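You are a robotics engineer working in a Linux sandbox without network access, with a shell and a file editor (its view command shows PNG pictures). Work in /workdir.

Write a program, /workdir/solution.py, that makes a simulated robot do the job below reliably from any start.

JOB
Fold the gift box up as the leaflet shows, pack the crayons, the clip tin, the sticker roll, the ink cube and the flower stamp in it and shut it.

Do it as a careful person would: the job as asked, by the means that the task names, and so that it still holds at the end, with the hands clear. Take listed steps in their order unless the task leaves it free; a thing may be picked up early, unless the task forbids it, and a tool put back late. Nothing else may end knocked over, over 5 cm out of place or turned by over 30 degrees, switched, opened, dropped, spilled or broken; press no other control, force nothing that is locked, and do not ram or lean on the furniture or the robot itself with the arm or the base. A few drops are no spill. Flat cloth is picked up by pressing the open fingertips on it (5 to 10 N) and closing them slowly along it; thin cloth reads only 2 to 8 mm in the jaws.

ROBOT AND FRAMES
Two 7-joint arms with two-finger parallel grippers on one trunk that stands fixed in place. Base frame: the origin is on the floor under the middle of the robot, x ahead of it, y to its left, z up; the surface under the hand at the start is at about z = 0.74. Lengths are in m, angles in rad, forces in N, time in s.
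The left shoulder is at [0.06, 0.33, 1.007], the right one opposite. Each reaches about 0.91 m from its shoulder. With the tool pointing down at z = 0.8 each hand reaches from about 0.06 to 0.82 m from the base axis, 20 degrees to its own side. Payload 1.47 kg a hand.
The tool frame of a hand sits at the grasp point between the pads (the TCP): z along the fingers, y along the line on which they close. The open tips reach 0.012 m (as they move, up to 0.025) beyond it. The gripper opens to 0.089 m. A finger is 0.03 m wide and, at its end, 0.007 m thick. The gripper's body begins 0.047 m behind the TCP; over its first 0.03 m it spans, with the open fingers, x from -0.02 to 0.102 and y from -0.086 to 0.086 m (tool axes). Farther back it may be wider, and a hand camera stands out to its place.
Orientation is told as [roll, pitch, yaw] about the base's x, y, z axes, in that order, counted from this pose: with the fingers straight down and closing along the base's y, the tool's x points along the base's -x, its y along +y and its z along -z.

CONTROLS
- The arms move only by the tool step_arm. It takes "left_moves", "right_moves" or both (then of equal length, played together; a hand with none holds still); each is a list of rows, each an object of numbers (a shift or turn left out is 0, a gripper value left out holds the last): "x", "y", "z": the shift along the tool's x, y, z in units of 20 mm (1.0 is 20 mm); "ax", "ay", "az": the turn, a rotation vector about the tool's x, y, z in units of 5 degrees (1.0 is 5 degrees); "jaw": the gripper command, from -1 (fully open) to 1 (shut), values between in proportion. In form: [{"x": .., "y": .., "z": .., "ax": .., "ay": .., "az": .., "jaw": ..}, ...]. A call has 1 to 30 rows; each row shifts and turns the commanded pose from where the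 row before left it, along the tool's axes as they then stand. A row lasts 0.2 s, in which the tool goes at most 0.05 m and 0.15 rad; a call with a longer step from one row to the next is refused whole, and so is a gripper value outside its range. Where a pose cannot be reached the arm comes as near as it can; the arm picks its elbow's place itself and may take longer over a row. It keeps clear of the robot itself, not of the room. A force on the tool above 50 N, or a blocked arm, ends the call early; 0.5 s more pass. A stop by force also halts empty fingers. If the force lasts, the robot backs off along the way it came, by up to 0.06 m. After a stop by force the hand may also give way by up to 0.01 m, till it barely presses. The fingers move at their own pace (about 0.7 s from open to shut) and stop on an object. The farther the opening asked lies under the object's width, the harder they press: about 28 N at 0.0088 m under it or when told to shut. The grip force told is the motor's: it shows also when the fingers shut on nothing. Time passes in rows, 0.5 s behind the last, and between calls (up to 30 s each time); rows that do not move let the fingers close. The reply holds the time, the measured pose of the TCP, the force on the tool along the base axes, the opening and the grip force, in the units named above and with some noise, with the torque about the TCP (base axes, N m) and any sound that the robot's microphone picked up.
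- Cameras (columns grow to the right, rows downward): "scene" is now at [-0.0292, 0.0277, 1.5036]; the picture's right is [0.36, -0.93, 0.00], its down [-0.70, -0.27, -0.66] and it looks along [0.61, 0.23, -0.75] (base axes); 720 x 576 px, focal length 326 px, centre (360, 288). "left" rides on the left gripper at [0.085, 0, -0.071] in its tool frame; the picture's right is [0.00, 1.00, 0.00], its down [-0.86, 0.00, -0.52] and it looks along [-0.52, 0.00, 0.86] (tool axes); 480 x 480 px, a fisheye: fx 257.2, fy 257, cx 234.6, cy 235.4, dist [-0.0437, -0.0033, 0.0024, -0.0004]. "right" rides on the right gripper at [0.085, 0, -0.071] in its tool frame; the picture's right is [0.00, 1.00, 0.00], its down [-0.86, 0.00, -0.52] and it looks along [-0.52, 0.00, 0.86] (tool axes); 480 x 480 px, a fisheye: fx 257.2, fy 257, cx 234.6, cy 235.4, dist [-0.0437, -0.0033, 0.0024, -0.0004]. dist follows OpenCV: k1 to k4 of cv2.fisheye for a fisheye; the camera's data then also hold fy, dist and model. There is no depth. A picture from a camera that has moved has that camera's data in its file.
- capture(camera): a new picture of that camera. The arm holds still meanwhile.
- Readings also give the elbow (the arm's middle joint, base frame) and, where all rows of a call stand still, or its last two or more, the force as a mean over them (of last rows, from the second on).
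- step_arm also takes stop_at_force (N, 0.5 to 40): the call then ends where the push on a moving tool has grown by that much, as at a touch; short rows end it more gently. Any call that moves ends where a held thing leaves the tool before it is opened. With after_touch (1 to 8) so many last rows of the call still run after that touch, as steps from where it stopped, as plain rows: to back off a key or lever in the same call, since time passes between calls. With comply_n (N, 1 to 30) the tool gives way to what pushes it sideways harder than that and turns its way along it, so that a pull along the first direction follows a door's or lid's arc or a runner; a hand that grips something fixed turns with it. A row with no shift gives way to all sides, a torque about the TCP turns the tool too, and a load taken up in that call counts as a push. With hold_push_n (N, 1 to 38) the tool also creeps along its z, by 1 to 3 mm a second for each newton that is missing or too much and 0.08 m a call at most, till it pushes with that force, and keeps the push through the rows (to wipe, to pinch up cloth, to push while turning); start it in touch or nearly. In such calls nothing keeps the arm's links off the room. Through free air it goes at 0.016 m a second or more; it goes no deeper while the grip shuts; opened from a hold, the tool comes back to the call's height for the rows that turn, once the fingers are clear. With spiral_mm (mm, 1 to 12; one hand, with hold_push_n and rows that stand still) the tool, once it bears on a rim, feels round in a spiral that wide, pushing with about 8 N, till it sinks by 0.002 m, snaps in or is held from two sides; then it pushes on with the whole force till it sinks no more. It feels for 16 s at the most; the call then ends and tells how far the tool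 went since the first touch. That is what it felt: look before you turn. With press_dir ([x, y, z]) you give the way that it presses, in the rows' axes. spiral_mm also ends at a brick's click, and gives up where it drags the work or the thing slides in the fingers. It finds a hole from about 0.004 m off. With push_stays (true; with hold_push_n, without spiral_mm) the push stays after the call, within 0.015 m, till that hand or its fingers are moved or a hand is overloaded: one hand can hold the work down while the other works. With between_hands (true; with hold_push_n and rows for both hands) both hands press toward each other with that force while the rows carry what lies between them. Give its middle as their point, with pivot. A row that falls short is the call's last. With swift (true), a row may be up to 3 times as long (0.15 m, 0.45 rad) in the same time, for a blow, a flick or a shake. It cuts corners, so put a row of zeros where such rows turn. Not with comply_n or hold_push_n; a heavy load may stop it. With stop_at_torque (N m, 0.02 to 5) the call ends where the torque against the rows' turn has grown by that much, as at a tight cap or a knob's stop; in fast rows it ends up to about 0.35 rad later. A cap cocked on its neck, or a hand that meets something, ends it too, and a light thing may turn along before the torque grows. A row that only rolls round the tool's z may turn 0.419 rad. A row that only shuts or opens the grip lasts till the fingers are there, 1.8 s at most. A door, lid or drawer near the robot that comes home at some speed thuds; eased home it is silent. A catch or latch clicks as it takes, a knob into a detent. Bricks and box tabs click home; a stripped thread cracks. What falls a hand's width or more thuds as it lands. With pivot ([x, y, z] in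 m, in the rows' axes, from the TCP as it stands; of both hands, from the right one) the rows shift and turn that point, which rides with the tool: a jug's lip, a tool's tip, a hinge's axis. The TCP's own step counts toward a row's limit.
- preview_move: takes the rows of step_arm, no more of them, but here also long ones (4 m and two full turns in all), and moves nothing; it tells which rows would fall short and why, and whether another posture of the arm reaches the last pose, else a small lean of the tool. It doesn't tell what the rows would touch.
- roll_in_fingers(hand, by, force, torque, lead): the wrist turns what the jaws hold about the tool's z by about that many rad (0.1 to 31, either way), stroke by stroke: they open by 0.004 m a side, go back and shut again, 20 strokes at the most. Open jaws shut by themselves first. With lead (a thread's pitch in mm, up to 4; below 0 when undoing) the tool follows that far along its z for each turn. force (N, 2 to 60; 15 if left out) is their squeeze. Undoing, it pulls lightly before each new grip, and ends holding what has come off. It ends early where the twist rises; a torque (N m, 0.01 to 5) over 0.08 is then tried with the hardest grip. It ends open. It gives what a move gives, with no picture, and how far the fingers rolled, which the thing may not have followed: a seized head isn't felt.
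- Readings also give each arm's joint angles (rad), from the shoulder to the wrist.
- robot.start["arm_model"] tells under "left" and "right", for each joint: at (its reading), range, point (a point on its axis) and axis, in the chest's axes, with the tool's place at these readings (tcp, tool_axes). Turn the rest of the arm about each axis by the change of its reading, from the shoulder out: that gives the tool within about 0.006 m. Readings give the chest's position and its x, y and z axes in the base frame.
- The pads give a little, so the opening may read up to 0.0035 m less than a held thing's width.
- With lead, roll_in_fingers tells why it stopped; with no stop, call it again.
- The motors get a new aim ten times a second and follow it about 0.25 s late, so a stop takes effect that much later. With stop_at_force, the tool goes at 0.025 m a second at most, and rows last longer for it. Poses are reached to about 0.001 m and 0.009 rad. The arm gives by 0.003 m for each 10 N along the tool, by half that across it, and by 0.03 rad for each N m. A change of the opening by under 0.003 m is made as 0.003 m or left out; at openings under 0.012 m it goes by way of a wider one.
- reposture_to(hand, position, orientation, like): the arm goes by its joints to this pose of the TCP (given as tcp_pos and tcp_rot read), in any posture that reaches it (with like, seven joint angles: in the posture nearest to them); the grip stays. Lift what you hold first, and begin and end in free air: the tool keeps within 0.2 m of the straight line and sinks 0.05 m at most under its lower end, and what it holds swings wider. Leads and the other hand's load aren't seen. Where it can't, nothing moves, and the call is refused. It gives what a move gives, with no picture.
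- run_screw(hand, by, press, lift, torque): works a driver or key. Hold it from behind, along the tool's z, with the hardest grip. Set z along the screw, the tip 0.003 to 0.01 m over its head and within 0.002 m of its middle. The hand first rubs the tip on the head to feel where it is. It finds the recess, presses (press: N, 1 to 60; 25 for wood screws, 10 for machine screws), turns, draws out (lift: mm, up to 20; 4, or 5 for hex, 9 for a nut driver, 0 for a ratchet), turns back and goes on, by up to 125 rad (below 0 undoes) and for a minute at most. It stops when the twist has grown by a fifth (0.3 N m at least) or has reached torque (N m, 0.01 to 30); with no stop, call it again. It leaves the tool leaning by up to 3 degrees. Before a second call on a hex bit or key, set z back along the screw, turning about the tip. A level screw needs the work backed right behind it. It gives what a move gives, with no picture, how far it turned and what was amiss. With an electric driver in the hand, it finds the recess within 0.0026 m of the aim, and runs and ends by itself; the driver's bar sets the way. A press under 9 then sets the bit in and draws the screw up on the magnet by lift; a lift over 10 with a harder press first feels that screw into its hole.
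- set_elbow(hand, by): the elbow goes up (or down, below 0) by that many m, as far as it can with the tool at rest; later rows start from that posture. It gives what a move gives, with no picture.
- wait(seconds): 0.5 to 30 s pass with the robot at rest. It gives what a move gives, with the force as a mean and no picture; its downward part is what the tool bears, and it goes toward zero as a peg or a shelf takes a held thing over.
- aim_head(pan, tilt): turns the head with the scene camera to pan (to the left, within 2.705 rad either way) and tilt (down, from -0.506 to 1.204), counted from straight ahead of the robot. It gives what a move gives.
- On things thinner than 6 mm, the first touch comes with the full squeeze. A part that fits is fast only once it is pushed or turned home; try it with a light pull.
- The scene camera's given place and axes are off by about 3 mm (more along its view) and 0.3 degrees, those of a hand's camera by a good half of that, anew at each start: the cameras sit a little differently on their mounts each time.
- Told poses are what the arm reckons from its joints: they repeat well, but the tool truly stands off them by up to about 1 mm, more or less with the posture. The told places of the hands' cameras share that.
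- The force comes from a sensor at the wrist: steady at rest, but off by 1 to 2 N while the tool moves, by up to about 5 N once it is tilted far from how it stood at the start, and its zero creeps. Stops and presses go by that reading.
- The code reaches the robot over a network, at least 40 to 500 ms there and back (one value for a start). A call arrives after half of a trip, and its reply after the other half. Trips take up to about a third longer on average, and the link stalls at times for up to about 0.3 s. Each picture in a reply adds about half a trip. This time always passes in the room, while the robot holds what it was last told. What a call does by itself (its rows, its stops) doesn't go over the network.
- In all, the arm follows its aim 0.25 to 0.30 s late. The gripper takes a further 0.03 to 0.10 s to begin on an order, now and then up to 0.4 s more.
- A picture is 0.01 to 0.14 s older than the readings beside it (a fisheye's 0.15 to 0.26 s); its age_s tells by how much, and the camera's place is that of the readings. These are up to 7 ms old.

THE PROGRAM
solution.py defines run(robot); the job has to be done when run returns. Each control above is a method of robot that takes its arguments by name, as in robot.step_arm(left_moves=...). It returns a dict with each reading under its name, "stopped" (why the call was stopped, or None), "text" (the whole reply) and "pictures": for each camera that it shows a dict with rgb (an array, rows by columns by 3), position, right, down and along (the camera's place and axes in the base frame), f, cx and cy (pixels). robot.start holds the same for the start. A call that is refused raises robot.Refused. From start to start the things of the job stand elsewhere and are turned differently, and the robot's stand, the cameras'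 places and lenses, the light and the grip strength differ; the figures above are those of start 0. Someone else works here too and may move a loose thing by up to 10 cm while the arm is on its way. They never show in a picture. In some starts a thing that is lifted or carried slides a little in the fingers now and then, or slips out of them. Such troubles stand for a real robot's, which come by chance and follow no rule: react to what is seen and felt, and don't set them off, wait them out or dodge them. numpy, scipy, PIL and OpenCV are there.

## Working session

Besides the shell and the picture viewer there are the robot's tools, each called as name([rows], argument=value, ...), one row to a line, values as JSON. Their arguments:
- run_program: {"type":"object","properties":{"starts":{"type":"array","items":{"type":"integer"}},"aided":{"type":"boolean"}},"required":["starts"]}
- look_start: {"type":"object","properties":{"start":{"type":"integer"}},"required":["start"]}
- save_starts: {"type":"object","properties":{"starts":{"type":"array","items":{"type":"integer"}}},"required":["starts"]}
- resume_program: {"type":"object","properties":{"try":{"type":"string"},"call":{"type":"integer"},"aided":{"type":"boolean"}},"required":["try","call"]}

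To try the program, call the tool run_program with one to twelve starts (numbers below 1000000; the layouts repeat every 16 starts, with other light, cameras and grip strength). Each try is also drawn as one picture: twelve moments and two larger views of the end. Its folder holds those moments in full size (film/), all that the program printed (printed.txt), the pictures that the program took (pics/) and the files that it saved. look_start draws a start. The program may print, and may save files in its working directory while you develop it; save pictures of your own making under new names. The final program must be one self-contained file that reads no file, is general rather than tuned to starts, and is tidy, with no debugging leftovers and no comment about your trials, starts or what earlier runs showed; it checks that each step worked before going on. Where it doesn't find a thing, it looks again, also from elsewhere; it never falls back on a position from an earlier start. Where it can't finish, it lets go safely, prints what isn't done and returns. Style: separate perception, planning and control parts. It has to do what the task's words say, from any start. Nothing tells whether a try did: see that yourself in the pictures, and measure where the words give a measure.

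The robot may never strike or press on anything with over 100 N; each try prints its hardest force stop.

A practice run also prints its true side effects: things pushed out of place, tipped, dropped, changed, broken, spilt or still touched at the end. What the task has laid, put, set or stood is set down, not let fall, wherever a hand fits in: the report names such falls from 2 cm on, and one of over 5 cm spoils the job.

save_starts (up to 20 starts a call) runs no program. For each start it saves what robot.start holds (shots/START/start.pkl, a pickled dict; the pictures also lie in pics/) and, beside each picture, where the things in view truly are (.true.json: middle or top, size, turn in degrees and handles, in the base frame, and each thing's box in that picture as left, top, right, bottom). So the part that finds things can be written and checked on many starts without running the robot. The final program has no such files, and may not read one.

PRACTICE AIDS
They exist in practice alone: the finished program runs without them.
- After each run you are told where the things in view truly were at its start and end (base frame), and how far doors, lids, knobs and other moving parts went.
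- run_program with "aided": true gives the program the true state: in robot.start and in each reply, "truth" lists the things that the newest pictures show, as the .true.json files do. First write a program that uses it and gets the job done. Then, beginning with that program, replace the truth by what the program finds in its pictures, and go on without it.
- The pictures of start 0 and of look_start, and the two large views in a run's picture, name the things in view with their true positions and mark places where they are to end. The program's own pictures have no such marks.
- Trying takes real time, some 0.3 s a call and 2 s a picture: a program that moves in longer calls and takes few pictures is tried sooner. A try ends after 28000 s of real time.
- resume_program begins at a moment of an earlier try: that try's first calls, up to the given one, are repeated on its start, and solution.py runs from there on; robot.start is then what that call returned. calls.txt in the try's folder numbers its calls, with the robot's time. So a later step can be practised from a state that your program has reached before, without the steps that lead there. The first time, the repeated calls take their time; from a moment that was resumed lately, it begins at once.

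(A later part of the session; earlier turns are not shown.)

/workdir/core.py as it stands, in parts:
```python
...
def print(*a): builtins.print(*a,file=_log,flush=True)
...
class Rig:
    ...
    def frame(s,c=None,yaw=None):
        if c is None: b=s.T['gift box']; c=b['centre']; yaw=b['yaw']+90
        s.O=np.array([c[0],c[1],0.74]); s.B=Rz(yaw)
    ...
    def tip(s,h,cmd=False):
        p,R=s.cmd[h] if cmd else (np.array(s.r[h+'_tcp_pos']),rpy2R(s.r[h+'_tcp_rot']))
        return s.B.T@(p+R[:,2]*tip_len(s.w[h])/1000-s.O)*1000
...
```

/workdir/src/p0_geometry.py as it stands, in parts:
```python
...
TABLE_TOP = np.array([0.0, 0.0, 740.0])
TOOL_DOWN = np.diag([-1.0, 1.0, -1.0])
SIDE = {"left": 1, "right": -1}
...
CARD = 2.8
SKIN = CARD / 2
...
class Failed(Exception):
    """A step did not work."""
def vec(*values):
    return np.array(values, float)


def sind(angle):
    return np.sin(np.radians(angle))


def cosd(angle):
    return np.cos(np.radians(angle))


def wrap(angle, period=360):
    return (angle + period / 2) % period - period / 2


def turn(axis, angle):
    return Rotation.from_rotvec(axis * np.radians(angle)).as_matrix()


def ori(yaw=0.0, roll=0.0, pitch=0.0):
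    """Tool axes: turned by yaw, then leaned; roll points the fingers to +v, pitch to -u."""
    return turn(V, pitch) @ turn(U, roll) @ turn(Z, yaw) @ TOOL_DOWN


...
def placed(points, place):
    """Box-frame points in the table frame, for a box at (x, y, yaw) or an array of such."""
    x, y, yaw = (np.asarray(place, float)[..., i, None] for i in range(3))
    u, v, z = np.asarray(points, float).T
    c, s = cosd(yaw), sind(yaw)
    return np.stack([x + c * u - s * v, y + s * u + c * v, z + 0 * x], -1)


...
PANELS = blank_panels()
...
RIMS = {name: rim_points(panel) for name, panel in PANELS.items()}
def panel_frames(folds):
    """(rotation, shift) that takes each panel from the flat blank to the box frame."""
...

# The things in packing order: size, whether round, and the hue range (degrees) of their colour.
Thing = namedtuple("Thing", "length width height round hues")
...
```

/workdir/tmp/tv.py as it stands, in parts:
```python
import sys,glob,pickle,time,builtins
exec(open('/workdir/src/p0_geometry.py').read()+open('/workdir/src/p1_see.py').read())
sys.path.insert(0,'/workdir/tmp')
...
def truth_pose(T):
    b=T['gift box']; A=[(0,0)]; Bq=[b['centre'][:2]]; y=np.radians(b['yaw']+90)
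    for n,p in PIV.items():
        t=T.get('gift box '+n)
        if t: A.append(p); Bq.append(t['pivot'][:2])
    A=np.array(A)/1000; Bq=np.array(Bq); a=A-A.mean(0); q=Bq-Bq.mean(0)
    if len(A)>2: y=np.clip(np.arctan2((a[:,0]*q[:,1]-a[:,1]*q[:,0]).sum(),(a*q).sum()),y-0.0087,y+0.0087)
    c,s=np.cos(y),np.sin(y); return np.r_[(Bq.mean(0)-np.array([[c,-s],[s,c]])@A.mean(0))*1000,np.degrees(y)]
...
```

```bash
cd /workdir/src && python3 - <<'E'
s=open('p0_geometry.py').read()
a=s.index('# The things in packing order')
s=s[:a]+'''class Box:
    """What is known of the box: its place (x, y, yaw), the angle of each fold, and how well seen."""

    def __init__(self, place, folds=()):
        self.place, self.folds, self.support = vec(*place), dict(folds), {}

    def angle(self, name):
        return self.folds.get(name, 0.0)

    def with_folds(self, folds):
        return Box(self.place, {**self.folds, **folds})

    def points(self, flat_points=None):
        """Table-frame places of points given per panel on the flat blank; by default all edges."""
        frames = panel_frames(self.folds)
        flat_points = flat_points or {name: rim[0] for name, rim in RIMS.items()}
        return placed(np.vstack([p @ frames[n][0].T + frames[n][1] for n, p in flat_points.items()]), self.place)


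# The things in packing order. `coloured` is how far the colour reaches down from the top.
Thing = namedtuple("Thing", "length width height coloured round")
THINGS = {
    "crayons": Thing(70, 38, 18, 18, False),
    "clip tin": Thing(46, 46, 18, 16, True),
    "sticker roll": Thing(40, 40, 19, 14, True),
    "ink cube": Thing(34, 34, 19, 10, False),
    "flower stamp": Thing(32, 32, 20, 16, False),
}


def footprint(thing, yaw):
    """Points round a thing's outline, from its middle."""
    rays = np.c_[cosd(np.arange(0, 360, 7.5)), sind(np.arange(0, 360, 7.5))]
    rays = rays if thing.round else rays / np.abs(rays).max(1, keepdims=True)
    return np.c_[rays * [thing.length / 2, thing.width / 2], np.zeros(len(rays))] @ turn(Z, yaw).T


class Pose(namedtuple("Pose", "tip axes opening", defaults=(None, None))):
    """The point midway between the fingertips, the tool's axes and the opening; None keeps the last."""

    def shifted(self, by):
        return self._replace(tip=self.tip + by)

    def backed(self, distance):
        return self.shifted(-self.axes[:, 2] * distance)

    def opened(self, opening):
        return self._replace(opening=opening)

    def swung(self, rotation, centre):
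        return Pose(rotation @ (self.tip - centre) + centre, rotation @ self.axes, self.opening)


def pad_at(point, axes, opening, facing):
    """The pose that puts the tip of the pad which looks toward `facing` at `point`."""
    across = axes[:, 1] * (1 if axes[:, 1] @ facing < 0 else -1)
    return Pose(point - across * opening / 2, axes, opening)


def tip_drop(axes, opening=0.0):
    """How far the fingertips' lowest corner lies under their middle."""
    return abs(axes[2, 0]) * 15.6 + abs(axes[2, 1]) * (4.6 + opening / 2)

'''
open('p0_geometry.py','w').write(s)
E
cat > p1_see.py <<'E'

# ======================================================================================
# Perception
# ======================================================================================

# Colours as hue (middle, half range) and strength (from, full, up to) in log-chromaticity,
# after the picture is balanced so that the table top has the chromaticity TABLE_CHROMA.
TABLE_CHROMA = vec(-0.17, 0.14)
COLOURS = {
    "table": (140, 30, 0.06, 0.14, 0.5),
    "card": (4, 26, 0.1, 0.22, 0.8),
    "crayons": (-85, 17, 0.2, 0.45, 9),
    "clip tin": (185, 24, 0.25, 0.45, 9),
    "sticker roll": (-52, 19, 0.4, 0.62, 9),
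    "ink cube": (55, 28, 0.12, 0.35, 9),
    "flower stamp": (-56, 20, 0.16, 0.33, 0.62),
}


def sample(image, pixels):
    """Image values at pixel positions; 0 outside the image."""
    return ndimage.map_coordinates(np.asarray(image, np.float32), np.moveaxis(pixels, -1, 0)[::-1], order=1)


def ramp(values, low, high):
    return np.clip((values - low) / (high - low), 0, 1)


def largest_blob(mask):
    labels, count = ndimage.label(mask)
    return labels == 1 + np.argmax(np.bincount(labels.ravel())[1:]) if count else mask


class View:
    """A picture and its camera. `mount` corrects the camera's given place (mm) and axes (degrees)."""

    def __init__(self, picture, mount=(0.0,) * 6):
        self.picture = picture
        self.focal = vec(picture["f"], picture.get("fy", picture["f"]))
        self.centre = vec(picture["cx"], picture["cy"])
        self.dist = picture["dist"] if picture.get("model") == "fisheye" else None
        self.set_mount(mount)
        rgb = cv2.GaussianBlur(np.asarray(picture["rgb"], np.float32), (0, 0), 0.7)
        self.pink = (rgb[..., 0] + rgb[..., 2]) / 2 - rgb[..., 1]
        self.lit = ramp(rgb.max(2), 35, 60)
        chroma = np.log((rgb[..., ::2] + 8) / (rgb[..., 1:2] + 8))
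        blue = (chroma[..., 1] - chroma[..., 0]) * (self.lit == 1) * (np.abs(chroma.sum(2)) < 0.3)
        chroma += TABLE_CHROMA - np.median(chroma[blue >= np.percentile(blue, 98) - 0.07], 0)
        self.hue = np.degrees(np.arctan2(chroma[..., 1], chroma[..., 0]))
        self.strength = np.linalg.norm(chroma, axis=2)

    def set_mount(self, mount):
        axes = np.array([self.picture[k] for k in ("right", "down", "along")], float).T
        self.position = np.array(self.picture["position"]) * 1000 - TABLE_TOP + axes @ mount[:3]
        self.axes = axes @ Rotation.from_rotvec(np.radians(mount[3:])).as_matrix()

    def colour(self, name):
        """For each pixel, how surely (0 to 1) it has the named colour."""
        hue, spread, low, full, high = COLOURS[name]
        return (self.lit * ramp(np.abs(wrap(self.hue - hue)), spread + 4, spread - 4)
                * ramp(self.strength, low, full) * ramp(self.strength, high + 0.1, high - 0.1))

    def project(self, points):
        q = (points - self.position) @ self.axes
        if self.dist is None:
            scale = 1 / np.maximum(q[..., 2], 1e-6)
        else:
            radius = np.maximum(np.hypot(q[..., 0], q[..., 1]), 1e-9)
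            angle = np.minimum(np.arctan2(radius, q[..., 2]), 1.5)
            scale = angle * np.polyval([*self.dist[::-1], 1.0], angle ** 2) / radius
        return self.centre + self.focal * q[..., :2] * scale[..., None]

    def from_above(self, image, origin, shape, cell, height):
        """`image` laid on the level plane at `height`: a grid with x along rows and y along columns."""
        x, y = np.indices(shape) * cell + np.reshape(origin, (2, 1, 1))
        return sample(image, self.project(np.stack([x, y, np.full(shape, height)], -1)))


class Edges:
    """The box's edges that a view should show: its outline, and cut edges as grey lines on pink."""

    def __init__(self, view, box):
        self.view = view
        home = Box((0, 0, 0), box.folds)
        eye = turn(Z, -box.place[2]) @ (view.position - vec(*box.place[:2], 0))
        frames = panel_frames(box.folds)
        cover = np.zeros(view.pink.shape, np.uint8)
        for name, (points, _, _) in RIMS.items():
            outline = view.project(box.points({name: points}))
            cv2.fillPoly(cover, [np.round(outline * 8).astype(np.int32)], 1, shift=3)
        cover = cover.astype(np.float32)
        self.flat, normals, lines, owners = {}, [], [], []
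        for name, (points, outs, hinge) in RIMS.items():
            there = home.points({name: points})
            sight = (eye - there) @ frames[name][0]
            sight /= np.linalg.norm(sight, axis=1, keepdims=True)
            pixels, along, outward = (view.project(box.points({name: points + d}))
                                      for d in (0, np.cross(Z, outs), outs))
            normal = (along - pixels)[:, ::-1] * [1, -1]
            normal /= np.maximum(np.linalg.norm(normal, axis=1, keepdims=True), 1e-9)
            normal *= np.sign(((outward - pixels) * normal).sum(1, keepdims=True))
            inside, outside, beyond = (sample(cover, pixels + normal * d) > 0.5 for d in (-4, 3.5, 6))
            line = inside & outside & beyond & ~hinge & (there[:, 2] > 25) & ((sight * outs).sum(1) > 0.5)
            if line.any():
                line[line] = ~self.covered(there[line], eye, frames, name)
            step = inside & ~outside & ~beyond & (np.abs(sight[:, 2]) > 0.2)
            keep = line | step
            on_face = np.sign(sight[:, 2:]) * Z * SKIN + outs * hinge[:, None]
            self.flat[name] = (points + on_face * step[:, None])[keep]
            normals.append(normal[keep])
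            lines.append(line[keep])
            owners += [name] * keep.sum()
        self.normals, self.lines, self.owners = np.vstack(normals), np.concatenate(lines), np.array(owners)

    @staticmethod
    def covered(points, eye, frames, own):
        """Which points another panel hides from the eye."""
        hidden = np.zeros(len(points), bool)
        for name, (rotation, shift) in frames.items():
            start, end = (points - shift) @ rotation - Z * SKIN, (eye - shift) @ rotation - Z * SKIN
            for i in np.flatnonzero(start[:, 2] * end[2] < 0) if name != own else ():
                hit = start[i] + (end - start[i]) * start[i, 2] / (start[i, 2] - end[2])
                hidden[i] |= cv2.pointPolygonTest(np.float32(PANELS[name].corners), tuple(hit[:2]), True) > -2
        return hidden

    def pixels(self, box):
        return self.view.project(box.points(self.flat))

    def contrast(self, box, offsets):
        """How clearly the picture shows each edge point at these offsets along its normal."""
        at = self.pixels(box)[:, None] + self.normals[:, None] * offsets[:, None]
        pink = [sample(self.view.pink, at + self.normals[:, None] * d) for d in (-3, -1.5, 0, 1.5, 3)]
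        return np.where(self.lines[:, None], np.minimum(pink[0], pink[4]) - pink[2], pink[1] - pink[3])

    def search(self, box, reach):
        """Find each edge point in the picture within `reach` pixels."""
        offsets = np.arange(-reach, reach + 0.01, 0.25)
        contrast = self.contrast(box, offsets)
        best = np.argmax(contrast * (1 - 0.3 * (offsets / reach) ** 2), axis=1)
        peak = contrast[np.arange(len(best)), best]
        weight = np.clip(contrast - 0.6 * peak[:, None], 0, None) * (np.abs(offsets - offsets[best, None]) < 2)
        shift = weight @ offsets / np.maximum(weight.sum(1), 1e-6)
        self.found = self.pixels(box) + self.normals * shift[:, None]
        self.seen = (peak > 8) & (np.abs(offsets[best]) < reach)
        return self

    def misfit(self, box):
        return ((self.pixels(box) - self.found) * self.normals).sum(1)

    def in_sight(self, box):
        """Which edge points lie in the picture with no hand in front of them."""
        clear = self.view.colour("card") + self.view.colour("table")
        return sample(clear, self.pixels(box) - self.normals * 5) > 0.4


def fit_box(views, box, free=(), mount=None):
    """Refine the box's place, the `free` folds and, if it is given, the camera's mount.

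    The result's `support` tells, for each panel and for "all", what share of its edges was seen.
    """
    def unpack(x):
        for view in views if mount is not None else ():
            view.set_mount(x[-6:])
        return Box(x[:3], {**box.folds, **dict(zip(free, x[3:]))})

    def residuals(x):
        trial = unpack(x)
        return np.concatenate([e.misfit(trial)[e.seen] for e in edges] + [(x - start) / leeway])

    start = vec(*box.place, *map(box.angle, free), *(() if mount is None else mount))
    leeway = vec(30, 30, 10, *[5] * len(free), *(() if mount is None else (1.0,) * 3 + (0.1,) * 3))
    x = start
    for reach, stride in ((12, 0.5), (7, 1.0), (4, 1.0), (3, 1.0)):
        edges = [Edges(view, unpack(x)).search(unpack(x), reach) for view in views]
        bounds = x - leeway * stride * 1.5, x + leeway * stride * 1.5
        x = least_squares(residuals, x, bounds=bounds, x_scale=leeway, loss="soft_l1", f_scale=reach / 6, max_nfev=8).x
    fitted = unpack(x)
    good = np.concatenate([e.seen & (np.abs(e.misfit(fitted)) < 1.8) for e in edges])
    due = good | np.concatenate([e.in_sight(fitted) for e in edges])
    owners = np.concatenate([e.owners for e in edges])
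    fitted.support = {n: good[owners == n].sum() / max(due[owners == n].sum(), 4) for n in PANELS}
    fitted.support["all"] = good.sum() / max(due.sum(), 0.4 * len(due), 1)
    if mount is not None:
        mount[:] = x[-6:]
    return fitted


def search_box(view, box, shift, twist):
    """The place, within `shift` and `twist` of the box's, where its outline matches best."""
    mask = largest_blob(ndimage.binary_closing(view.colour("card") > 0.5, iterations=2))
    near = np.float32(ramp(ndimage.distance_transform_edt(mask) + ndimage.distance_transform_edt(~mask), 10, 0))
    edges = Edges(view, box)
    outline = Box((0, 0, 0), box.folds).points(edges.flat)[~edges.lines][::4]
    steps = np.arange(-shift, shift + 1, 8.0)
    best = (-np.inf, box.place)
    for yaw in np.arange(-twist, twist + 1, 4.0):
        places = box.place + np.array(list(itertools.product(steps, steps, [yaw])))
        score = sample(near, view.project(placed(outline, places))).sum(1)
        best = max(best, (score.max(), places[score.argmax()]), key=lambda b: b[0])
    return Box(best[1], box.folds)


def search_fold(views, box, name):
    """The box with the angle for one fold at which the pictures show its edges best."""
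    def score(trial):
        return sum((np.clip(Edges(view, trial).contrast(trial, vec(-1.5, 0, 1.5)).max(1), 0, 16) - 7).sum()
                   for view in views)

    return max((box.with_folds({name: a}) for a in range(-40 if "ear" in name else 0, 116, 6)), key=score)


class TableMap:
    """The table from above: where the blank lies, and the room to other things and to the table's edge."""

    ORIGIN, SHAPE, CELL = (80, -600), (250, 375), 4.0

    def __init__(self, view):
        table, card = (view.from_above(view.colour(n), self.ORIGIN, self.SHAPE, self.CELL, SKIN) > 0.5
                       for n in ("table", "card"))
        blank = ndimage.binary_fill_holes(largest_blob(ndimage.binary_closing(card)))
        table = ndimage.binary_opening(table)
        bare = largest_blob(table | ndimage.binary_dilation(blank))
        top = np.zeros(self.SHAPE, np.uint8)
        if (bare & table).any():
            cv2.fillConvexPoly(top, cv2.convexHull(cv2.findNonZero(np.uint8(bare & table))), 1)
        top = top > 0
        things = ndimage.binary_opening(ndimage.binary_erosion(top, iterations=2) & ~bare, np.ones((3, 3)))
        self.room = np.float32(self._depth(~things))
        self.edge = np.float32(self._depth(top))
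        self.blank_area = blank.sum() * self.CELL ** 2
        self.blank_middle = np.argwhere(blank).mean(0) * self.CELL + self.ORIGIN if blank.any() else None

    def _depth(self, mask):
        return (ndimage.distance_transform_edt(mask) - ndimage.distance_transform_edt(~mask)) * self.CELL

    def read(self, grid, points):
        return sample(grid, ((points[..., :2] - self.ORIGIN) / self.CELL)[..., ::-1])


def find_blank(view, table):
    """The flat blank in the scene camera's picture, or None."""
    if table.blank_area < 40000:
        return None
    box = search_box(view, Box((table.blank_middle[0] - 45, table.blank_middle[1], 0)), 72, 72)
    box = fit_box([view], box)
    return box if box.support["all"] > 0.7 else None


Found = namedtuple("Found", "place score")


def find_thing(view, name, around, radius, floor=3.0):
    """The best match for the named thing within `radius` of a point: its (x, y, yaw) and a score."""
    thing = THINGS[name]
    height, colour = floor + thing.height - thing.coloured / 2, view.colour(name)
    corner = np.asarray(around[:2]) - radius
    rough = view.from_above(colour, corner, (int(radius),) * 2, 2.0, height)
    rough = ndimage.uniform_filter(rough, thing.width // 2) - ndimage.uniform_filter(rough, thing.length)
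    peaks = np.argwhere(rough == ndimage.maximum_filter(rough, thing.width))
    best = Found(None, 0.0)
    for peak in sorted(peaks, key=lambda p: -rough[tuple(p)])[:3]:
        middle = corner + peak * 2.0
        patch = view.from_above(colour, middle - 70, (141, 141), 1.0, height)
        smear = (middle - view.position[:2]) * thing.coloured / 2 / (view.position[2] - height)
        for yaw in [0] if thing.round else range(0, 90 if thing.length == thing.width else 180, 3):
            outline = footprint(thing, yaw)[:, :2]
            hull = cv2.convexHull(np.int32(np.round((np.vstack([outline + smear, outline - smear]) + 55) * 8))[:, ::-1])
            body = cv2.fillConvexPoly(np.zeros((111, 111), np.uint8), hull, 1, shift=3)
            ring = cv2.dilate(body, np.ones((13, 13))) - body
            match = cv2.matchTemplate(patch, np.float32(body / body.sum() - ring / ring.sum()), cv2.TM_CCORR)
            if match.max() > best.score:
                shift = np.array(np.unravel_index(match.argmax(), match.shape)) - 15
                best = Found(vec(*(middle + shift), yaw), match.max())
    return best

E
cd .. && cat > tmp/t3.py <<'E'
exec(open('/workdir/tmp/tv.py').read())
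import collections
data=pickle.load(open('tmp/data.pkl','rb')); D=collections.defaultdict(list); t=time.time()
for k,(pic,T) in enumerate(data):
    v=View(pic)
    for n,th in THINGS.items():
        if n not in T: continue
        c=np.array(T[n]['centre'])*1000; px=v.project(c-TABLE_TOP)
        if v.dist is not None and not (30<px[0]<450 and 20<px[1]<270): continue
        f=find_thing(v,n,c[:2]+[40,-60],260)
        if f.place is None: print(k,n,'none'); continue
        e=f.place[:2]-c[:2]; a=0 if th.round else wrap(f.place[2]-T[n]['yaw'],90 if th.length==th.width else 180)
        D[n,v.dist is None].append([np.hypot(*e),abs(a),f.score])
        if np.hypot(*e)>9 or abs(a)>10 or f.score<0.4: print(k,n,v.dist is None,e,'%.0f %.2f'%(a,f.score),px,c[2])
np.set_printoptions(precision=2)
for n,a in D.items(): a=np.array(a); print(n,len(a),*[np.percentile(a[:,k],[0,10,50,90,100]) for k in range(3)])
print(time.time()-t)
E
python3 tmp/t3.py
```

```text
0 crayons False [ 1. -3.] 3 0.38 [297.8 128.6] 753.0
0 sticker roll False [ 0. -1.] 0 0.31 [332.5 172.2] 753.0
35 crayons True [-6.  7.] 0 0.80 [412.3 257.7] 753.0
39 crayons True [13.  4.] 5 0.65 [433.1 288.5] 753.0
39 clip tin True [9. 6.] 0 0.64 [381.8 278.8] 753.0
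41 crayons True [10.  1.] 1 0.79 [418.6 262. ] 753.0
42 ink cube False [-1.  0.] 9 0.22 [304.1  90.8] 753.0
51 clip tin True [9. 2.] 0 0.75 [403.6 276. ] 753.0
61 crayons True [9. 2.] -4 0.76 [385.5 297.9] 753.0
65 crayons True [  2. -10.] 3 0.78 [390.4 309.5] 753.0
65 clip tin True [  5. -10.] 0 0.74 [394.1 270.3] 753.0
65 sticker roll True [ 2. -9.] 0 0.71 [372.2 291.3] 753.0
65 flower stamp True [ 3. -9.] 0 0.81 [399.3 288. ] 754.0
('crayons', False) 53 [1.   1.41 3.16 5.83 7.28] [0. 0. 1. 2. 3.] [0.38 0.66 0.77 0.84 0.86]
('clip tin', False) 62 [0.   1.   2.24 4.47 6.  ] [0. 0. 0. 0. 0.] [0.61 0.69 0.74 0.77 0.79]
('sticker roll', False) 61 [0.   1.   2.24 4.47 6.  ] [0. 0. 0. 0. 0.] [0.31 0.66 0.74 0.79 0.81]
('ink cube', False) 56 [0.   1.   2.53 4.47 5.66] [0.  0.  1.  4.5 9. ] [0.22 0.85 0.87 0.9  0.91]
('flower stamp', False) 65 [0.   1.   2.24 4.12 5.66] [0. 0. 1. 4. 7.] [0.48 0.6  0.81 0.86 0.87]
('crayons', True) 45 [ 1.    3.61  5.    8.58 13.6 ] [0. 1. 1. 3. 5.] [0.64 0.72 0.78 0.82 0.83]
('clip tin', True) 45 [ 1.41  3.34  5.1   7.48 11.18] [0. 0. 0. 0. 0.] [0.59 0.65 0.71 0.76 0.78]
('sticker roll', True) 45 [2.24 3.16 5.   7.75 9.22] [0. 0. 0. 0. 0.] [0.7  0.71 0.73 0.78 0.79]
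('ink cube', True) 45 [1.41 2.83 5.   6.93 8.06] [0. 0. 1. 3. 5.] [0.81 0.82 0.85 0.86 0.88]
('flower stamp', True) 45 [2.24 3.16 5.1  7.2  9.49] [0.  0.4 1.  2.  5. ] [0.75 0.77 0.8  0.83 0.85]
56.52699947357178
```

```bash
cd /workdir && cat > tmp/t4.py <<'E'
exec(open('/workdir/tmp/tv.py').read())
data=pickle.load(open('tmp/data.pkl','rb')); ims=[]
PAL={'table':(200,120,60),'card':(200,150,255),'crayons':(0,255,255),'clip tin':(180,200,0),'sticker roll':(0,110,255),'ink cube':(200,0,150),'flower stamp':(90,160,110)}
def classes(v): return np.clip(sum(v.colour(n)[...,None]*np.array(c) for n,c in PAL.items()),0,255).astype(np.uint8)
for k in map(int,sys.argv[1:]):
    v=View(data[k][0]); ims.append(np.vstack([cv2.resize(i,(480,480)) for i in (v.picture['rgb'][...,::-1],classes(v))]))
cv2.imwrite('tmp/a.png',np.hstack(ims))
E
python3 tmp/t4.py 0 42 1 122; cat > tmp/t5.py <<'E'
exec(open('/workdir/tmp/tv.py').read())
data=pickle.load(open('tmp/data.pkl','rb'))
for k,(pic,T) in enumerate(data):
    if pic.get('model')=='fisheye' or 'gift box' not in T: continue
    t=time.time(); v=View(pic); m=TableMap(v); b=find_blank(v,m)
    xs=np.arange(100,500,1.); e=m.read(m.edge,np.c_[xs,0*xs+200,0*xs])
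    print(k,'%.0f'%m.blank_area,None if b is None else (b.place-truth_pose(T),round(float(b.support['all']),2)),'edge',xs[np.argmax(e>0)],'%.1fs'%(time.time()-t))
E
python3 tmp/t5.py
```

```text
1 105072 (array([-2.9,  2.9, -0.1]), 0.96) edge 283.0 0.3s
3 106976 (array([-5.1,  3.6, -0.1]), 0.98) edge 279.0 0.3s
5 102656 (array([-2.3,  4.5, -0.1]), 0.9) edge 235.0 0.3s
7 104032 (array([-1.7,  0.3, -0.3]), 0.98) edge 235.0 0.3s
9 97424 (array([1.8, 0.5, 0.3]), 0.88) edge 287.0 0.3s
11 107248 (array([0.6, 3.4, 0.1]), 0.99) edge 191.0 0.3s
13 104160 (array([-0.2,  2.8,  0.2]), 0.99) edge 335.0 0.3s
15 101632 (array([-3.4,  0.5, -0.1]), 0.94) edge 231.0 0.3s
17 105808 (array([ 2.6, -4.2, -0.3]), 0.98) edge 383.0 0.3s
19 7200 None edge 100.0 0.1s
21 105600 (array([-0.5,  0.9,  0.4]), 0.99) edge 331.0 0.3s
23 104176 (array([ 2.3, -3.7, -0.1]), 0.99) edge 239.0 0.3s
25 107184 (array([-0.2, -1.7,  0.3]), 0.97) edge 235.0 0.3s
27 106544 (array([-2. ,  4.4, -0.1]), 0.99) edge 235.0 0.3s
29 83040 (array([-6.2,  1.5,  0.2]), 0.98) edge 327.0 0.3s
31 105984 (array([-2.2,  5.8,  0.2]), 0.96) edge 335.0 0.3s
33 106560 (array([ 5.6, -2.4, -0.2]), 0.98) edge 287.0 0.3s
35 103952 (array([-7.2,  2.8,  0.4]), 0.98) edge 279.0 0.3s
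37 106720 (array([ 1.1, -3.5, -0.1]), 0.97) edge 239.0 0.3s
39 105584 (array([6.2, 6.4, 0. ]), 0.95) edge 243.0 0.3s
41 89072 (array([ 7.5,  2. , -0.2]), 0.97) edge 291.0 0.3s
43 106848 (array([ 5.3,  1.5, -0. ]), 0.99) edge 195.0 0.3s
45 99872 (array([-3.7,  4.1,  0.3]), 0.97) edge 331.0 0.3s
47 103632 (array([ 1.7,  2. , -0.1]), 0.98) edge 239.0 0.3s
49 85440 (array([-3.4,  0.4, -0.1]), 0.97) edge 379.0 0.3s
51 98192 (array([4.1, 2.8, 0.4]), 0.97) edge 339.0 0.3s
53 105120 (array([ 2.9, -0.3, -0. ]), 0.96) edge 335.0 0.3s
55 107104 (array([4.9, 2.3, 0.1]), 0.95) edge 247.0 0.3s
57 105184 (array([ 0.7,  3.6, -0. ]), 0.99) edge 239.0 0.3s
59 104224 (array([2.1, 1.9, 0.2]), 0.98) edge 243.0 0.3s
61 103584 (array([ 6.6,  3.9, -0.3]), 0.97) edge 339.0 0.3s
63 109824 (array([ 9.1,  5.5, -0.2]), 0.94) edge 335.0 0.3s
65 105584 (array([ 1.4, -9. ,  0.1]), 0.99) edge 287.0 0.3s
67 105584 (array([1.7, 3.4, 0.2]), 0.99) edge 287.0 0.3s
69 103536 (array([-2.9,  1.7,  0.1]), 0.98) edge 235.0 0.3s
71 94704 (array([-5.3,  4.9,  0.2]), 0.97) edge 231.0 0.3s
72 44304 (array([-1.4, -3.9, -0.1]), 0.81) edge 100.0 0.3s
78 107872 (array([-2.3, -2.3,  0.4]), 0.99) edge 235.0 0.3s
84 107920 (array([-2.4, -2.2,  0.4]), 0.98) edge 235.0 0.3s
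93 106864 (array([-5.4,  4. , -0.2]), 0.99) edge 279.0 0.3s
99 106528 (array([ 1.5, -3.8, -0.1]), 1.0) edge 235.0 0.3s
105 105904 (array([-2.4,  4.6,  0.1]), 0.99) edge 235.0 0.3s
109 106224 (array([-3. ,  6. ,  0.4]), 0.99) edge 335.0 0.3s
129 105264 (array([-2.8, -3.8, -0.1]), 1.0) edge 331.0 0.3s
136 106976 (array([-5.5,  4.1, -0.2]), 0.98) edge 279.0 0.3s
```

View /workdir/tmp/a.png

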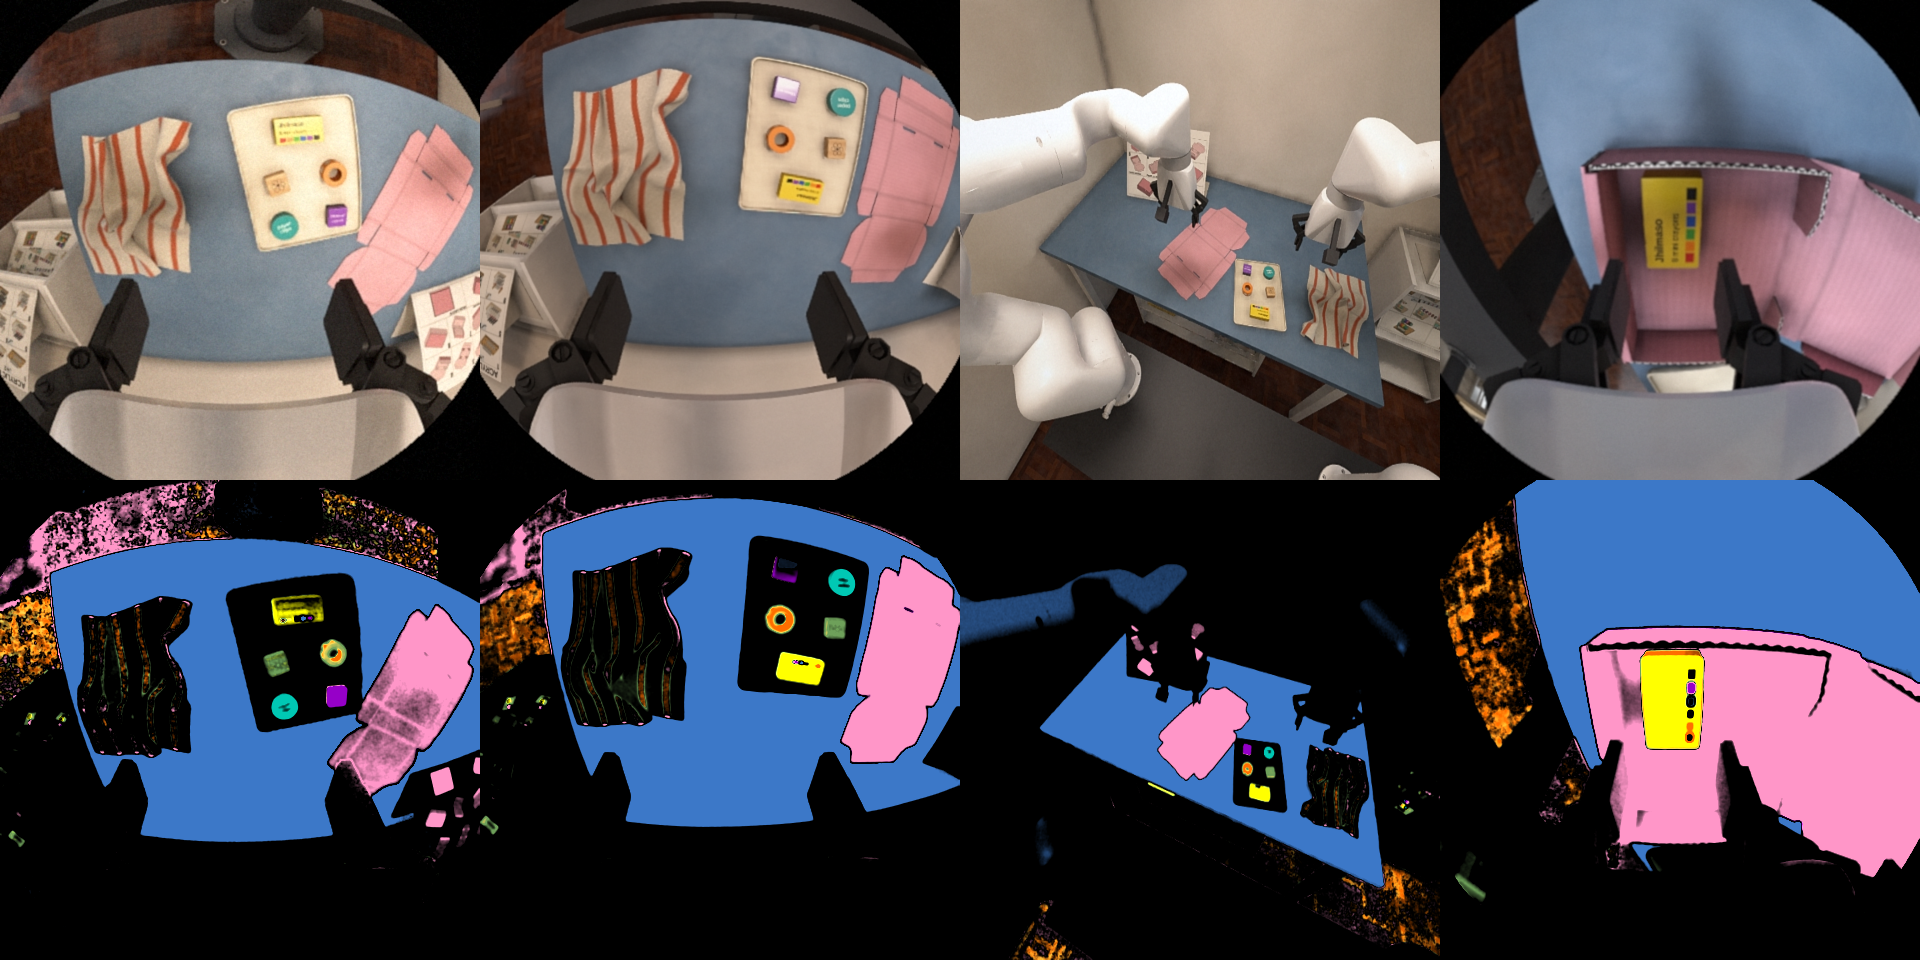

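```bash
cd /workdir/src && cat > p2_plan.py <<'E'

# ======================================================================================
# Planning
# ======================================================================================

SHOULDER = {"left": vec(60, 330, 267), "right": vec(60, -330, 267)}
WRIST_BACK, WRIST_ASIDE = 271.0, 76.0
ARM_FOLDED, ARM_STRETCHED = 134.0, 649.0
UPRIGHT = TOOL_DOWN

# Where the hands work round the box, in its frame: low at its right, and tall at its left.
LOW_ZONE = np.array([(u, -160, 0) for u in range(-90, 91, 30)] + [(-120, -140, 0), (120, -140, 0), (195, -140, 0)])
TALL_ZONE = np.array([(-110, 320, 0), (-50, 320, 0), (10, 320, 0), (60, 310, 0), (95, 270, 0), (130, 230, 0),
                      (155, 195, 0), (175, 160, 0), (235, 115, 0), (295, 70, 0), (0, 200, 0), (80, 200, 0)])
FOOTING = np.array([(-75, 92, 0), (-75, -92, 0), (0, 160, 0), (0, -160, 0), (282, 0, 0)])
HARD_POSES = {
    "left": [Pose(vec(-115, 95, 10), UPRIGHT), Pose(vec(-80, 140, 65), ori(0, -10)), Pose(vec(115, 92, 10), UPRIGHT),
             Pose(vec(250, 0, 220), ori(90, -8))],
    "right": [Pose(vec(115, -92, 10), UPRIGHT), Pose(vec(92, -85, 72), UPRIGHT), Pose(vec(70, -50, 190), ori(90, 22)),
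              Pose(vec(195, -50, 120), turn(V, -55) @ ori(90, 22)), Pose(vec(110, -60, 140), ori(30, 20)),
              Pose(vec(-32, 50, 60), ori(-180, 0, -14))],
}


def reach_margin(hand, pose, place=(0, 0, 0)):
    """By how much the arm's length allows this pose, for a box at `place` (or at each of many)."""
    wrist, ahead = np.moveaxis(placed([pose.backed(WRIST_BACK).tip, pose.backed(WRIST_BACK - 1).tip], place), -2, 0)
    offset = wrist - SHOULDER[hand]
    along = (offset * (ahead - wrist)).sum(-1)
    distance = np.hypot(np.sqrt((offset ** 2).sum(-1) - along ** 2) - WRIST_ASIDE, along)
    return np.minimum(ARM_STRETCHED - distance, distance - ARM_FOLDED)


def blank_outline():
    points = Box((0, 0, 0)).points()
    return points[(np.abs(points[:, 1]) > 105) | (np.abs(points[:, 0] - 60) > 190)][::4]


def place_margin(table, places):
    """The least spare room, to other things, the table's edge and the arms' reach, of a box at these places."""
    margins = [table.read(table.room, placed(np.vstack([blank_outline(), LOW_ZONE, TALL_ZONE]), places)).min(-1),
               table.read(table.edge, placed(FOOTING, places)).min(-1) + 5]
    margins += [reach_margin(hand, pose, places) - 5 for hand, poses in HARD_POSES.items() for pose in poses]
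    return np.min(margins, 0)


def choose_place(table):
    """The best place to work on the box, and its margin."""
    places = np.array(list(itertools.product(range(340, 580, 6), range(-40, 380, 6), range(-15, 16, 3))), float)
    margin = place_margin(table, places)
    best = np.argmax(np.minimum(margin, 30) + 0.1 * margin - 0.25 * np.abs(places[:, 2]))
    return places[best], margin[best]


def slide_route(table, start, goal):
    """Places by way of which the blank slides from start to goal, keeping off other things."""
    detours = np.array(list(itertools.product(range(-60, 61, 15), range(-60, 61, 15), (-12, -6, 0, 6, 12))), float)
    vias = (start + goal) / 2 + detours
    share = np.linspace(0.2, 1, 5)[:, None, None]
    route = np.concatenate([start + (vias - start) * share, goal + (vias - goal) * share])
    room = table.read(table.room, placed(blank_outline(), route)).min(-1)
    footing = table.read(table.edge, placed(FOOTING[2:], route)).min(-1) - 20
    cost = np.clip(20 - np.minimum(room, footing), 0, None).sum(0) + 0.1 * np.linalg.norm(detours * [1, 1, 3], axis=1)
    return [vias[cost.argmin()], goal]


def slide_grips(places):
    """Poses, in the box's frame, from which both hands reach its side flaps at all these places."""
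    grips = {}
    for hand, side in SIDE.items():
        options = []
        for u, roll, pitch in itertools.product((0, -30, -50), (8, 16, 25, 33), (0, -10, -20)):
            axes = turn(Z, -places[0][2]) @ ori(10 + 10 * side, -roll * side, pitch)
            pose = Pose(vec(u, 114 * side, CARD + tip_drop(axes)), axes, 0)
            margin = reach_margin(hand, pose.shifted(Z * 35), np.array(places)).min()
            options.append((min(margin, 40) + 0.2 * u + 0.5 * pitch - 0.3 * abs(roll - 20 + 6 * side), pose))
        grips[hand] = max(options, key=lambda option: option[0])[1]
    return grips


# Where each thing goes in the box: u, v and the yaw of the tool that sets it down.
SPOTS = {
    "crayons": (25, -44, -90),
    "clip tin": (23, 23, -90),
    "sticker roll": (-30, 49, -180),
    "ink cube": (-30, -5, -180),
    "flower stamp": (-30, -54, -180),
}
GRIP_HEIGHT = 6.0
Transfer = namedtuple("Transfer", "pick put")


def hand_clearance(pose, points):
    """The distance of the nearest of these points from the hand's fingers, body and camera."""
    x, y, z = ((points - pose.tip) @ pose.axes).T
    y, back = np.abs(y) - pose.opening / 2, -z
    finger = np.max([np.abs(x) - 15, -y, y - 7 - 0.3 * back, -back], 0)
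    body = np.max([np.abs(x) - 20, y - 42, 59 - back], 0)
    camera = np.max([-x, x - 102, y + pose.opening / 2 - 40, 59 - back], 0)
    return np.min([finger, body, camera])


def wrist_margin(tip, yaw, box):
    """By how many degrees the right wrist allows the tool this yaw at this point of the box's frame."""
    x, y, _ = placed([tip], box.place)[0] - SHOULDER["right"]
    behind = np.degrees(np.arctan2(y, x)) - yaw - box.place[2]
    return min(behind - 5, 300 - behind)


def plan_transfer(name, at, floor, box, others):
    """How to take the thing at (u, v, yaw) and set it down at its spot, clear of the box and the others."""
    thing = THINGS[name]
    obstacles = np.vstack([Box((0, 0, 0), box.folds).points()] + [
        footprint(THINGS[n], p[2]) * scale + vec(*p[:2], 4 + THINGS[n].height)
        for n, p in others.items() for scale in (1, 0.6)])
    period = 15 if thing.round else 90 if thing.length == thing.width else 180
    options = []
    for lean, yaw, flip in itertools.product((0, 7, -7, 14, -14), np.arange(-240, 60, period), (0, 180)):
        yaw += 0 if thing.round else at[2] % period
        put_yaw = SPOTS[name][2] + flip
        pick, put = (Pose(vec(*point[:2], height + GRIP_HEIGHT + 8 * sind(abs(lean))), ori(a) @ turn(V, lean), opening)
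                     for point, height, a, opening in ((at, floor, yaw, thing.width + 18),
                                                       (SPOTS[name], CARD, put_yaw, thing.width + 6)))
        reach = min(reach_margin("right", p.shifted(Z * up), box.place) for p, up in ((pick, 65), (put, 55)))
        if reach > 2 and min(wrist_margin(pick.tip, yaw, box), wrist_margin(put.tip, put_yaw, box)) > 0:
            cost = (max(0, 20 - reach) * 2 + abs(lean) + abs(yaw - put_yaw) / 30 + abs(yaw) / 30
                    + 3 * max(0, 8 - hand_clearance(pick, obstacles)) + 6 * max(0, 2 - hand_clearance(put, obstacles)))
            options.append((cost, Transfer(pick, put)))
    if not options:
        raise Failed(f"the {name} is out of reach")
    return min(options, key=lambda option: option[0])[1]

E
cd .. && sed -i 's#exec(open(./workdir/src/p0_geometry.py.).read()+open(./workdir/src/p1_see.py.).read())#exec("".join(open("/workdir/src/"+f).read() for f in ("p0_geometry.py","p1_see.py","p2_plan.py")))#' tmp/tv.py && cat > tmp/t6.py <<'E'
exec(open('/workdir/tmp/tv.py').read())
data=pickle.load(open('tmp/data.pkl','rb')); tiles=[]
for s in range(16):
    pic,T=data[2*(s if s!=9 else 25)+1]
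    t=time.time(); v=View(pic); m=TableMap(v); b=find_blank(v,m); goal,mg=choose_place(m); route=slide_route(m,b.place,goal); gr=slide_grips([b.place]+route)
    parts=[m.read(m.room,placed(P,goal)).min() for P in (blank_outline(),LOW_ZONE,TALL_ZONE)]+[m.read(m.edge,placed(FOOTING,goal)).min()]
    print(s,b.place,'via',route[0],'goal',goal,'%.0f'%mg,np.round(parts),*[np.round([reach_margin(h,p,goal) for p in ps]) for h,ps in HARD_POSES.items()],*[(round(reach_margin(h,p.shifted(Z*35),b.place)),int(p.tip[0])) for h,p in gr.items()],'%.1fs'%(time.time()-t))
    im=np.stack([v.from_above(pic['rgb'][...,k],m.ORIGIN,(500,750),2.0,0) for k in (2,1,0)],-1).astype(np.uint8); im=np.ascontiguousarray(im)
    px=lambda P:np.round((P[:,:2]-m.ORIGIN)/2)[:,::-1].astype(int)
    im[cv2.resize(m.room,(750,500))<=0]//=2
    for P,pl,c in ((blank_outline(),goal,(0,255,0)),(blank_outline(),route[0],(255,255,255)),(LOW_ZONE,goal,(0,0,255)),(TALL_ZONE,goal,(0,255,255))):
        for p in px(placed(P,pl)): cv2.circle(im,tuple(p),2,c,-1)
    im=np.ascontiguousarray(im[::-1,::-1][90:460,100:580]); cv2.putText(im,str(s),(20,25),0,0.8,(0,255,255),2); tiles.append(im)
cv2.imwrite('tmp/a.png',np.vstack([np.hstack(tiles[i:i+4]) for i in range(0,16,4)]))
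E
python3 tmp/t6.py
```

```text
0 [520.8 247.3 -21.5] via [394.4 316.7 -27.3] goal [388. 266.  -9.] 13 [14. 13. 15. 20.] [ 25. 110. 246.  94.] [ 77.  78. 125. 168. 117.  20.] (211, 0) (172, 0) 0.6s
1 [448.4 235.6 -23.4] via [436.2 289.8 -11.7] goal [394. 254.   0.] 6 [31.  6.  6. 43.] [ 11.  79. 240.  94.] [ 59.  64. 108. 155.  93.  46.] (234, 0) (234, 0) 0.6s
2 [472.1 128.5  22. ] via [367.1 140.3  -4. ] goal [382. 152.  -6.] 10 [10. 11. 13. 66.] [ 20.  64. 247.  83.] [154. 159. 199. 250. 186. 134.] (162, 0) (210, 0) 0.5s
3 [492.1 227.3   3.5] via [386.  210.6   4.8] goal [400. 254.  -6.] 23 [29. 28. 27. 84.] [ 28. 105. 254.  84.] [ 70.  73. 119. 164. 107.  33.] (226, 0) (174, 0) 0.5s
4 [543.5 170.6   4.3] via [408.7  83.3   8.2] goal [394. 116.   0.] 35 [43. 35. 35. 35.] [ 40.  56. 256.  72.] [153. 161. 195. 251. 178. 173.] (248, 0) (161, 0) 0.5s
5 [398.2 179.   -4.5] via [399.1 189.5  -0.8] goal [400. 200.   3.] 10 [ 42.  16.  10. 132.] [ 15.  58. 241.  87.] [ 86.  93. 132. 184. 114. 100.] (142, 0) (226, 0) 0.5s
6 [500.3 196.1  16.6] via [408.1 159.    6.8] goal [436. 212.  -3.] 23 [23. 27. 28. 24.] [ 57. 114. 228.  49.] [ 66.  72. 115. 164.  99.  63.] (203, 0) (162, 0) 0.5s
7 [521.2  20.9 -11.8] via [391.6  98.5  -5.9] goal [382.  86.   0.] 36 [36. 38. 60. 79.] [ 46.  49. 253.  74.] [181. 189. 220. 237. 203. 205.] (224, 0) (246, 0) 0.5s
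8 [566.8 183.8 -22.6] via [489.4 242.9  -3.8] goal [472. 212.   3.] 17 [41. 47. 26. 12.] [ 84. 127. 202.  22.] [ 24.  33.  72. 123.  52.  58.] (172, 0) (174, 0) 0.5s
9 [619.7 322.9   4.4] via [476.8 282.4  -8.3] goal [424. 272.   3.] 11 [23. 11. 23.  8.] [ 37. 102. 249.  70.] [ 18.  24.  68. 115.  50.  24.] (143, 0) (43, 0) 0.6s
10 [532.9 209.9 -17. ] via [466.5 205.   -7. ] goal [430. 200.   3.] 27 [33. 29. 28. 22.] [ 44.  86. 244.  60.] [ 64.  72. 111. 162.  92.  87.] (213, 0) (181, 0) 0.5s
11 [410.3 302.3  32.9] via [327.2 224.2  14.9] goal [364. 266. -15.] 7 [ 7. 12. 11. 32.] [ 16. 109. 229. 114.] [108. 105. 153. 191. 150.  17.] (116, 0) (131, 0) 0.5s
12 [496.8 247.9  -4.8] via [436.4 245.   -2.4] goal [406. 272.   0.] 20 [46. 20. 40. 99.] [ 25.  97. 253.  84.] [ 37.  43.  88. 134.  72.  25.] (251, 0) (170, 0) 0.5s
13 [462.2 222.4  -6.6] via [407.1 208.2  -9.3] goal [412. 194.  12.] 15 [33. 18. 21. 88.] [ 20.  39. 236.  90.] [ 59.  70. 103. 158.  80. 117.] (215, 0) (215, 0) 0.5s
14 [581.5 260.    1.2] via [433.7 194.  -11.4] goal [406. 248.   0.] 7 [ 7. 52.  7.  7.] [ 22.  87. 251.  83.] [ 55.  61. 104. 152.  88.  47.] (191, 0) (86, 0) 0.5s
15 [591.8 261.5 -27.7] via [450.9 254.8 -24.4] goal [430. 248.   3.] 23 [23. 31. 37. 18.] [ 41.  98. 244.  64.] [ 31.  38.  80. 129.  61.  44.] (129, 0) (114, 0) 0.5s
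```

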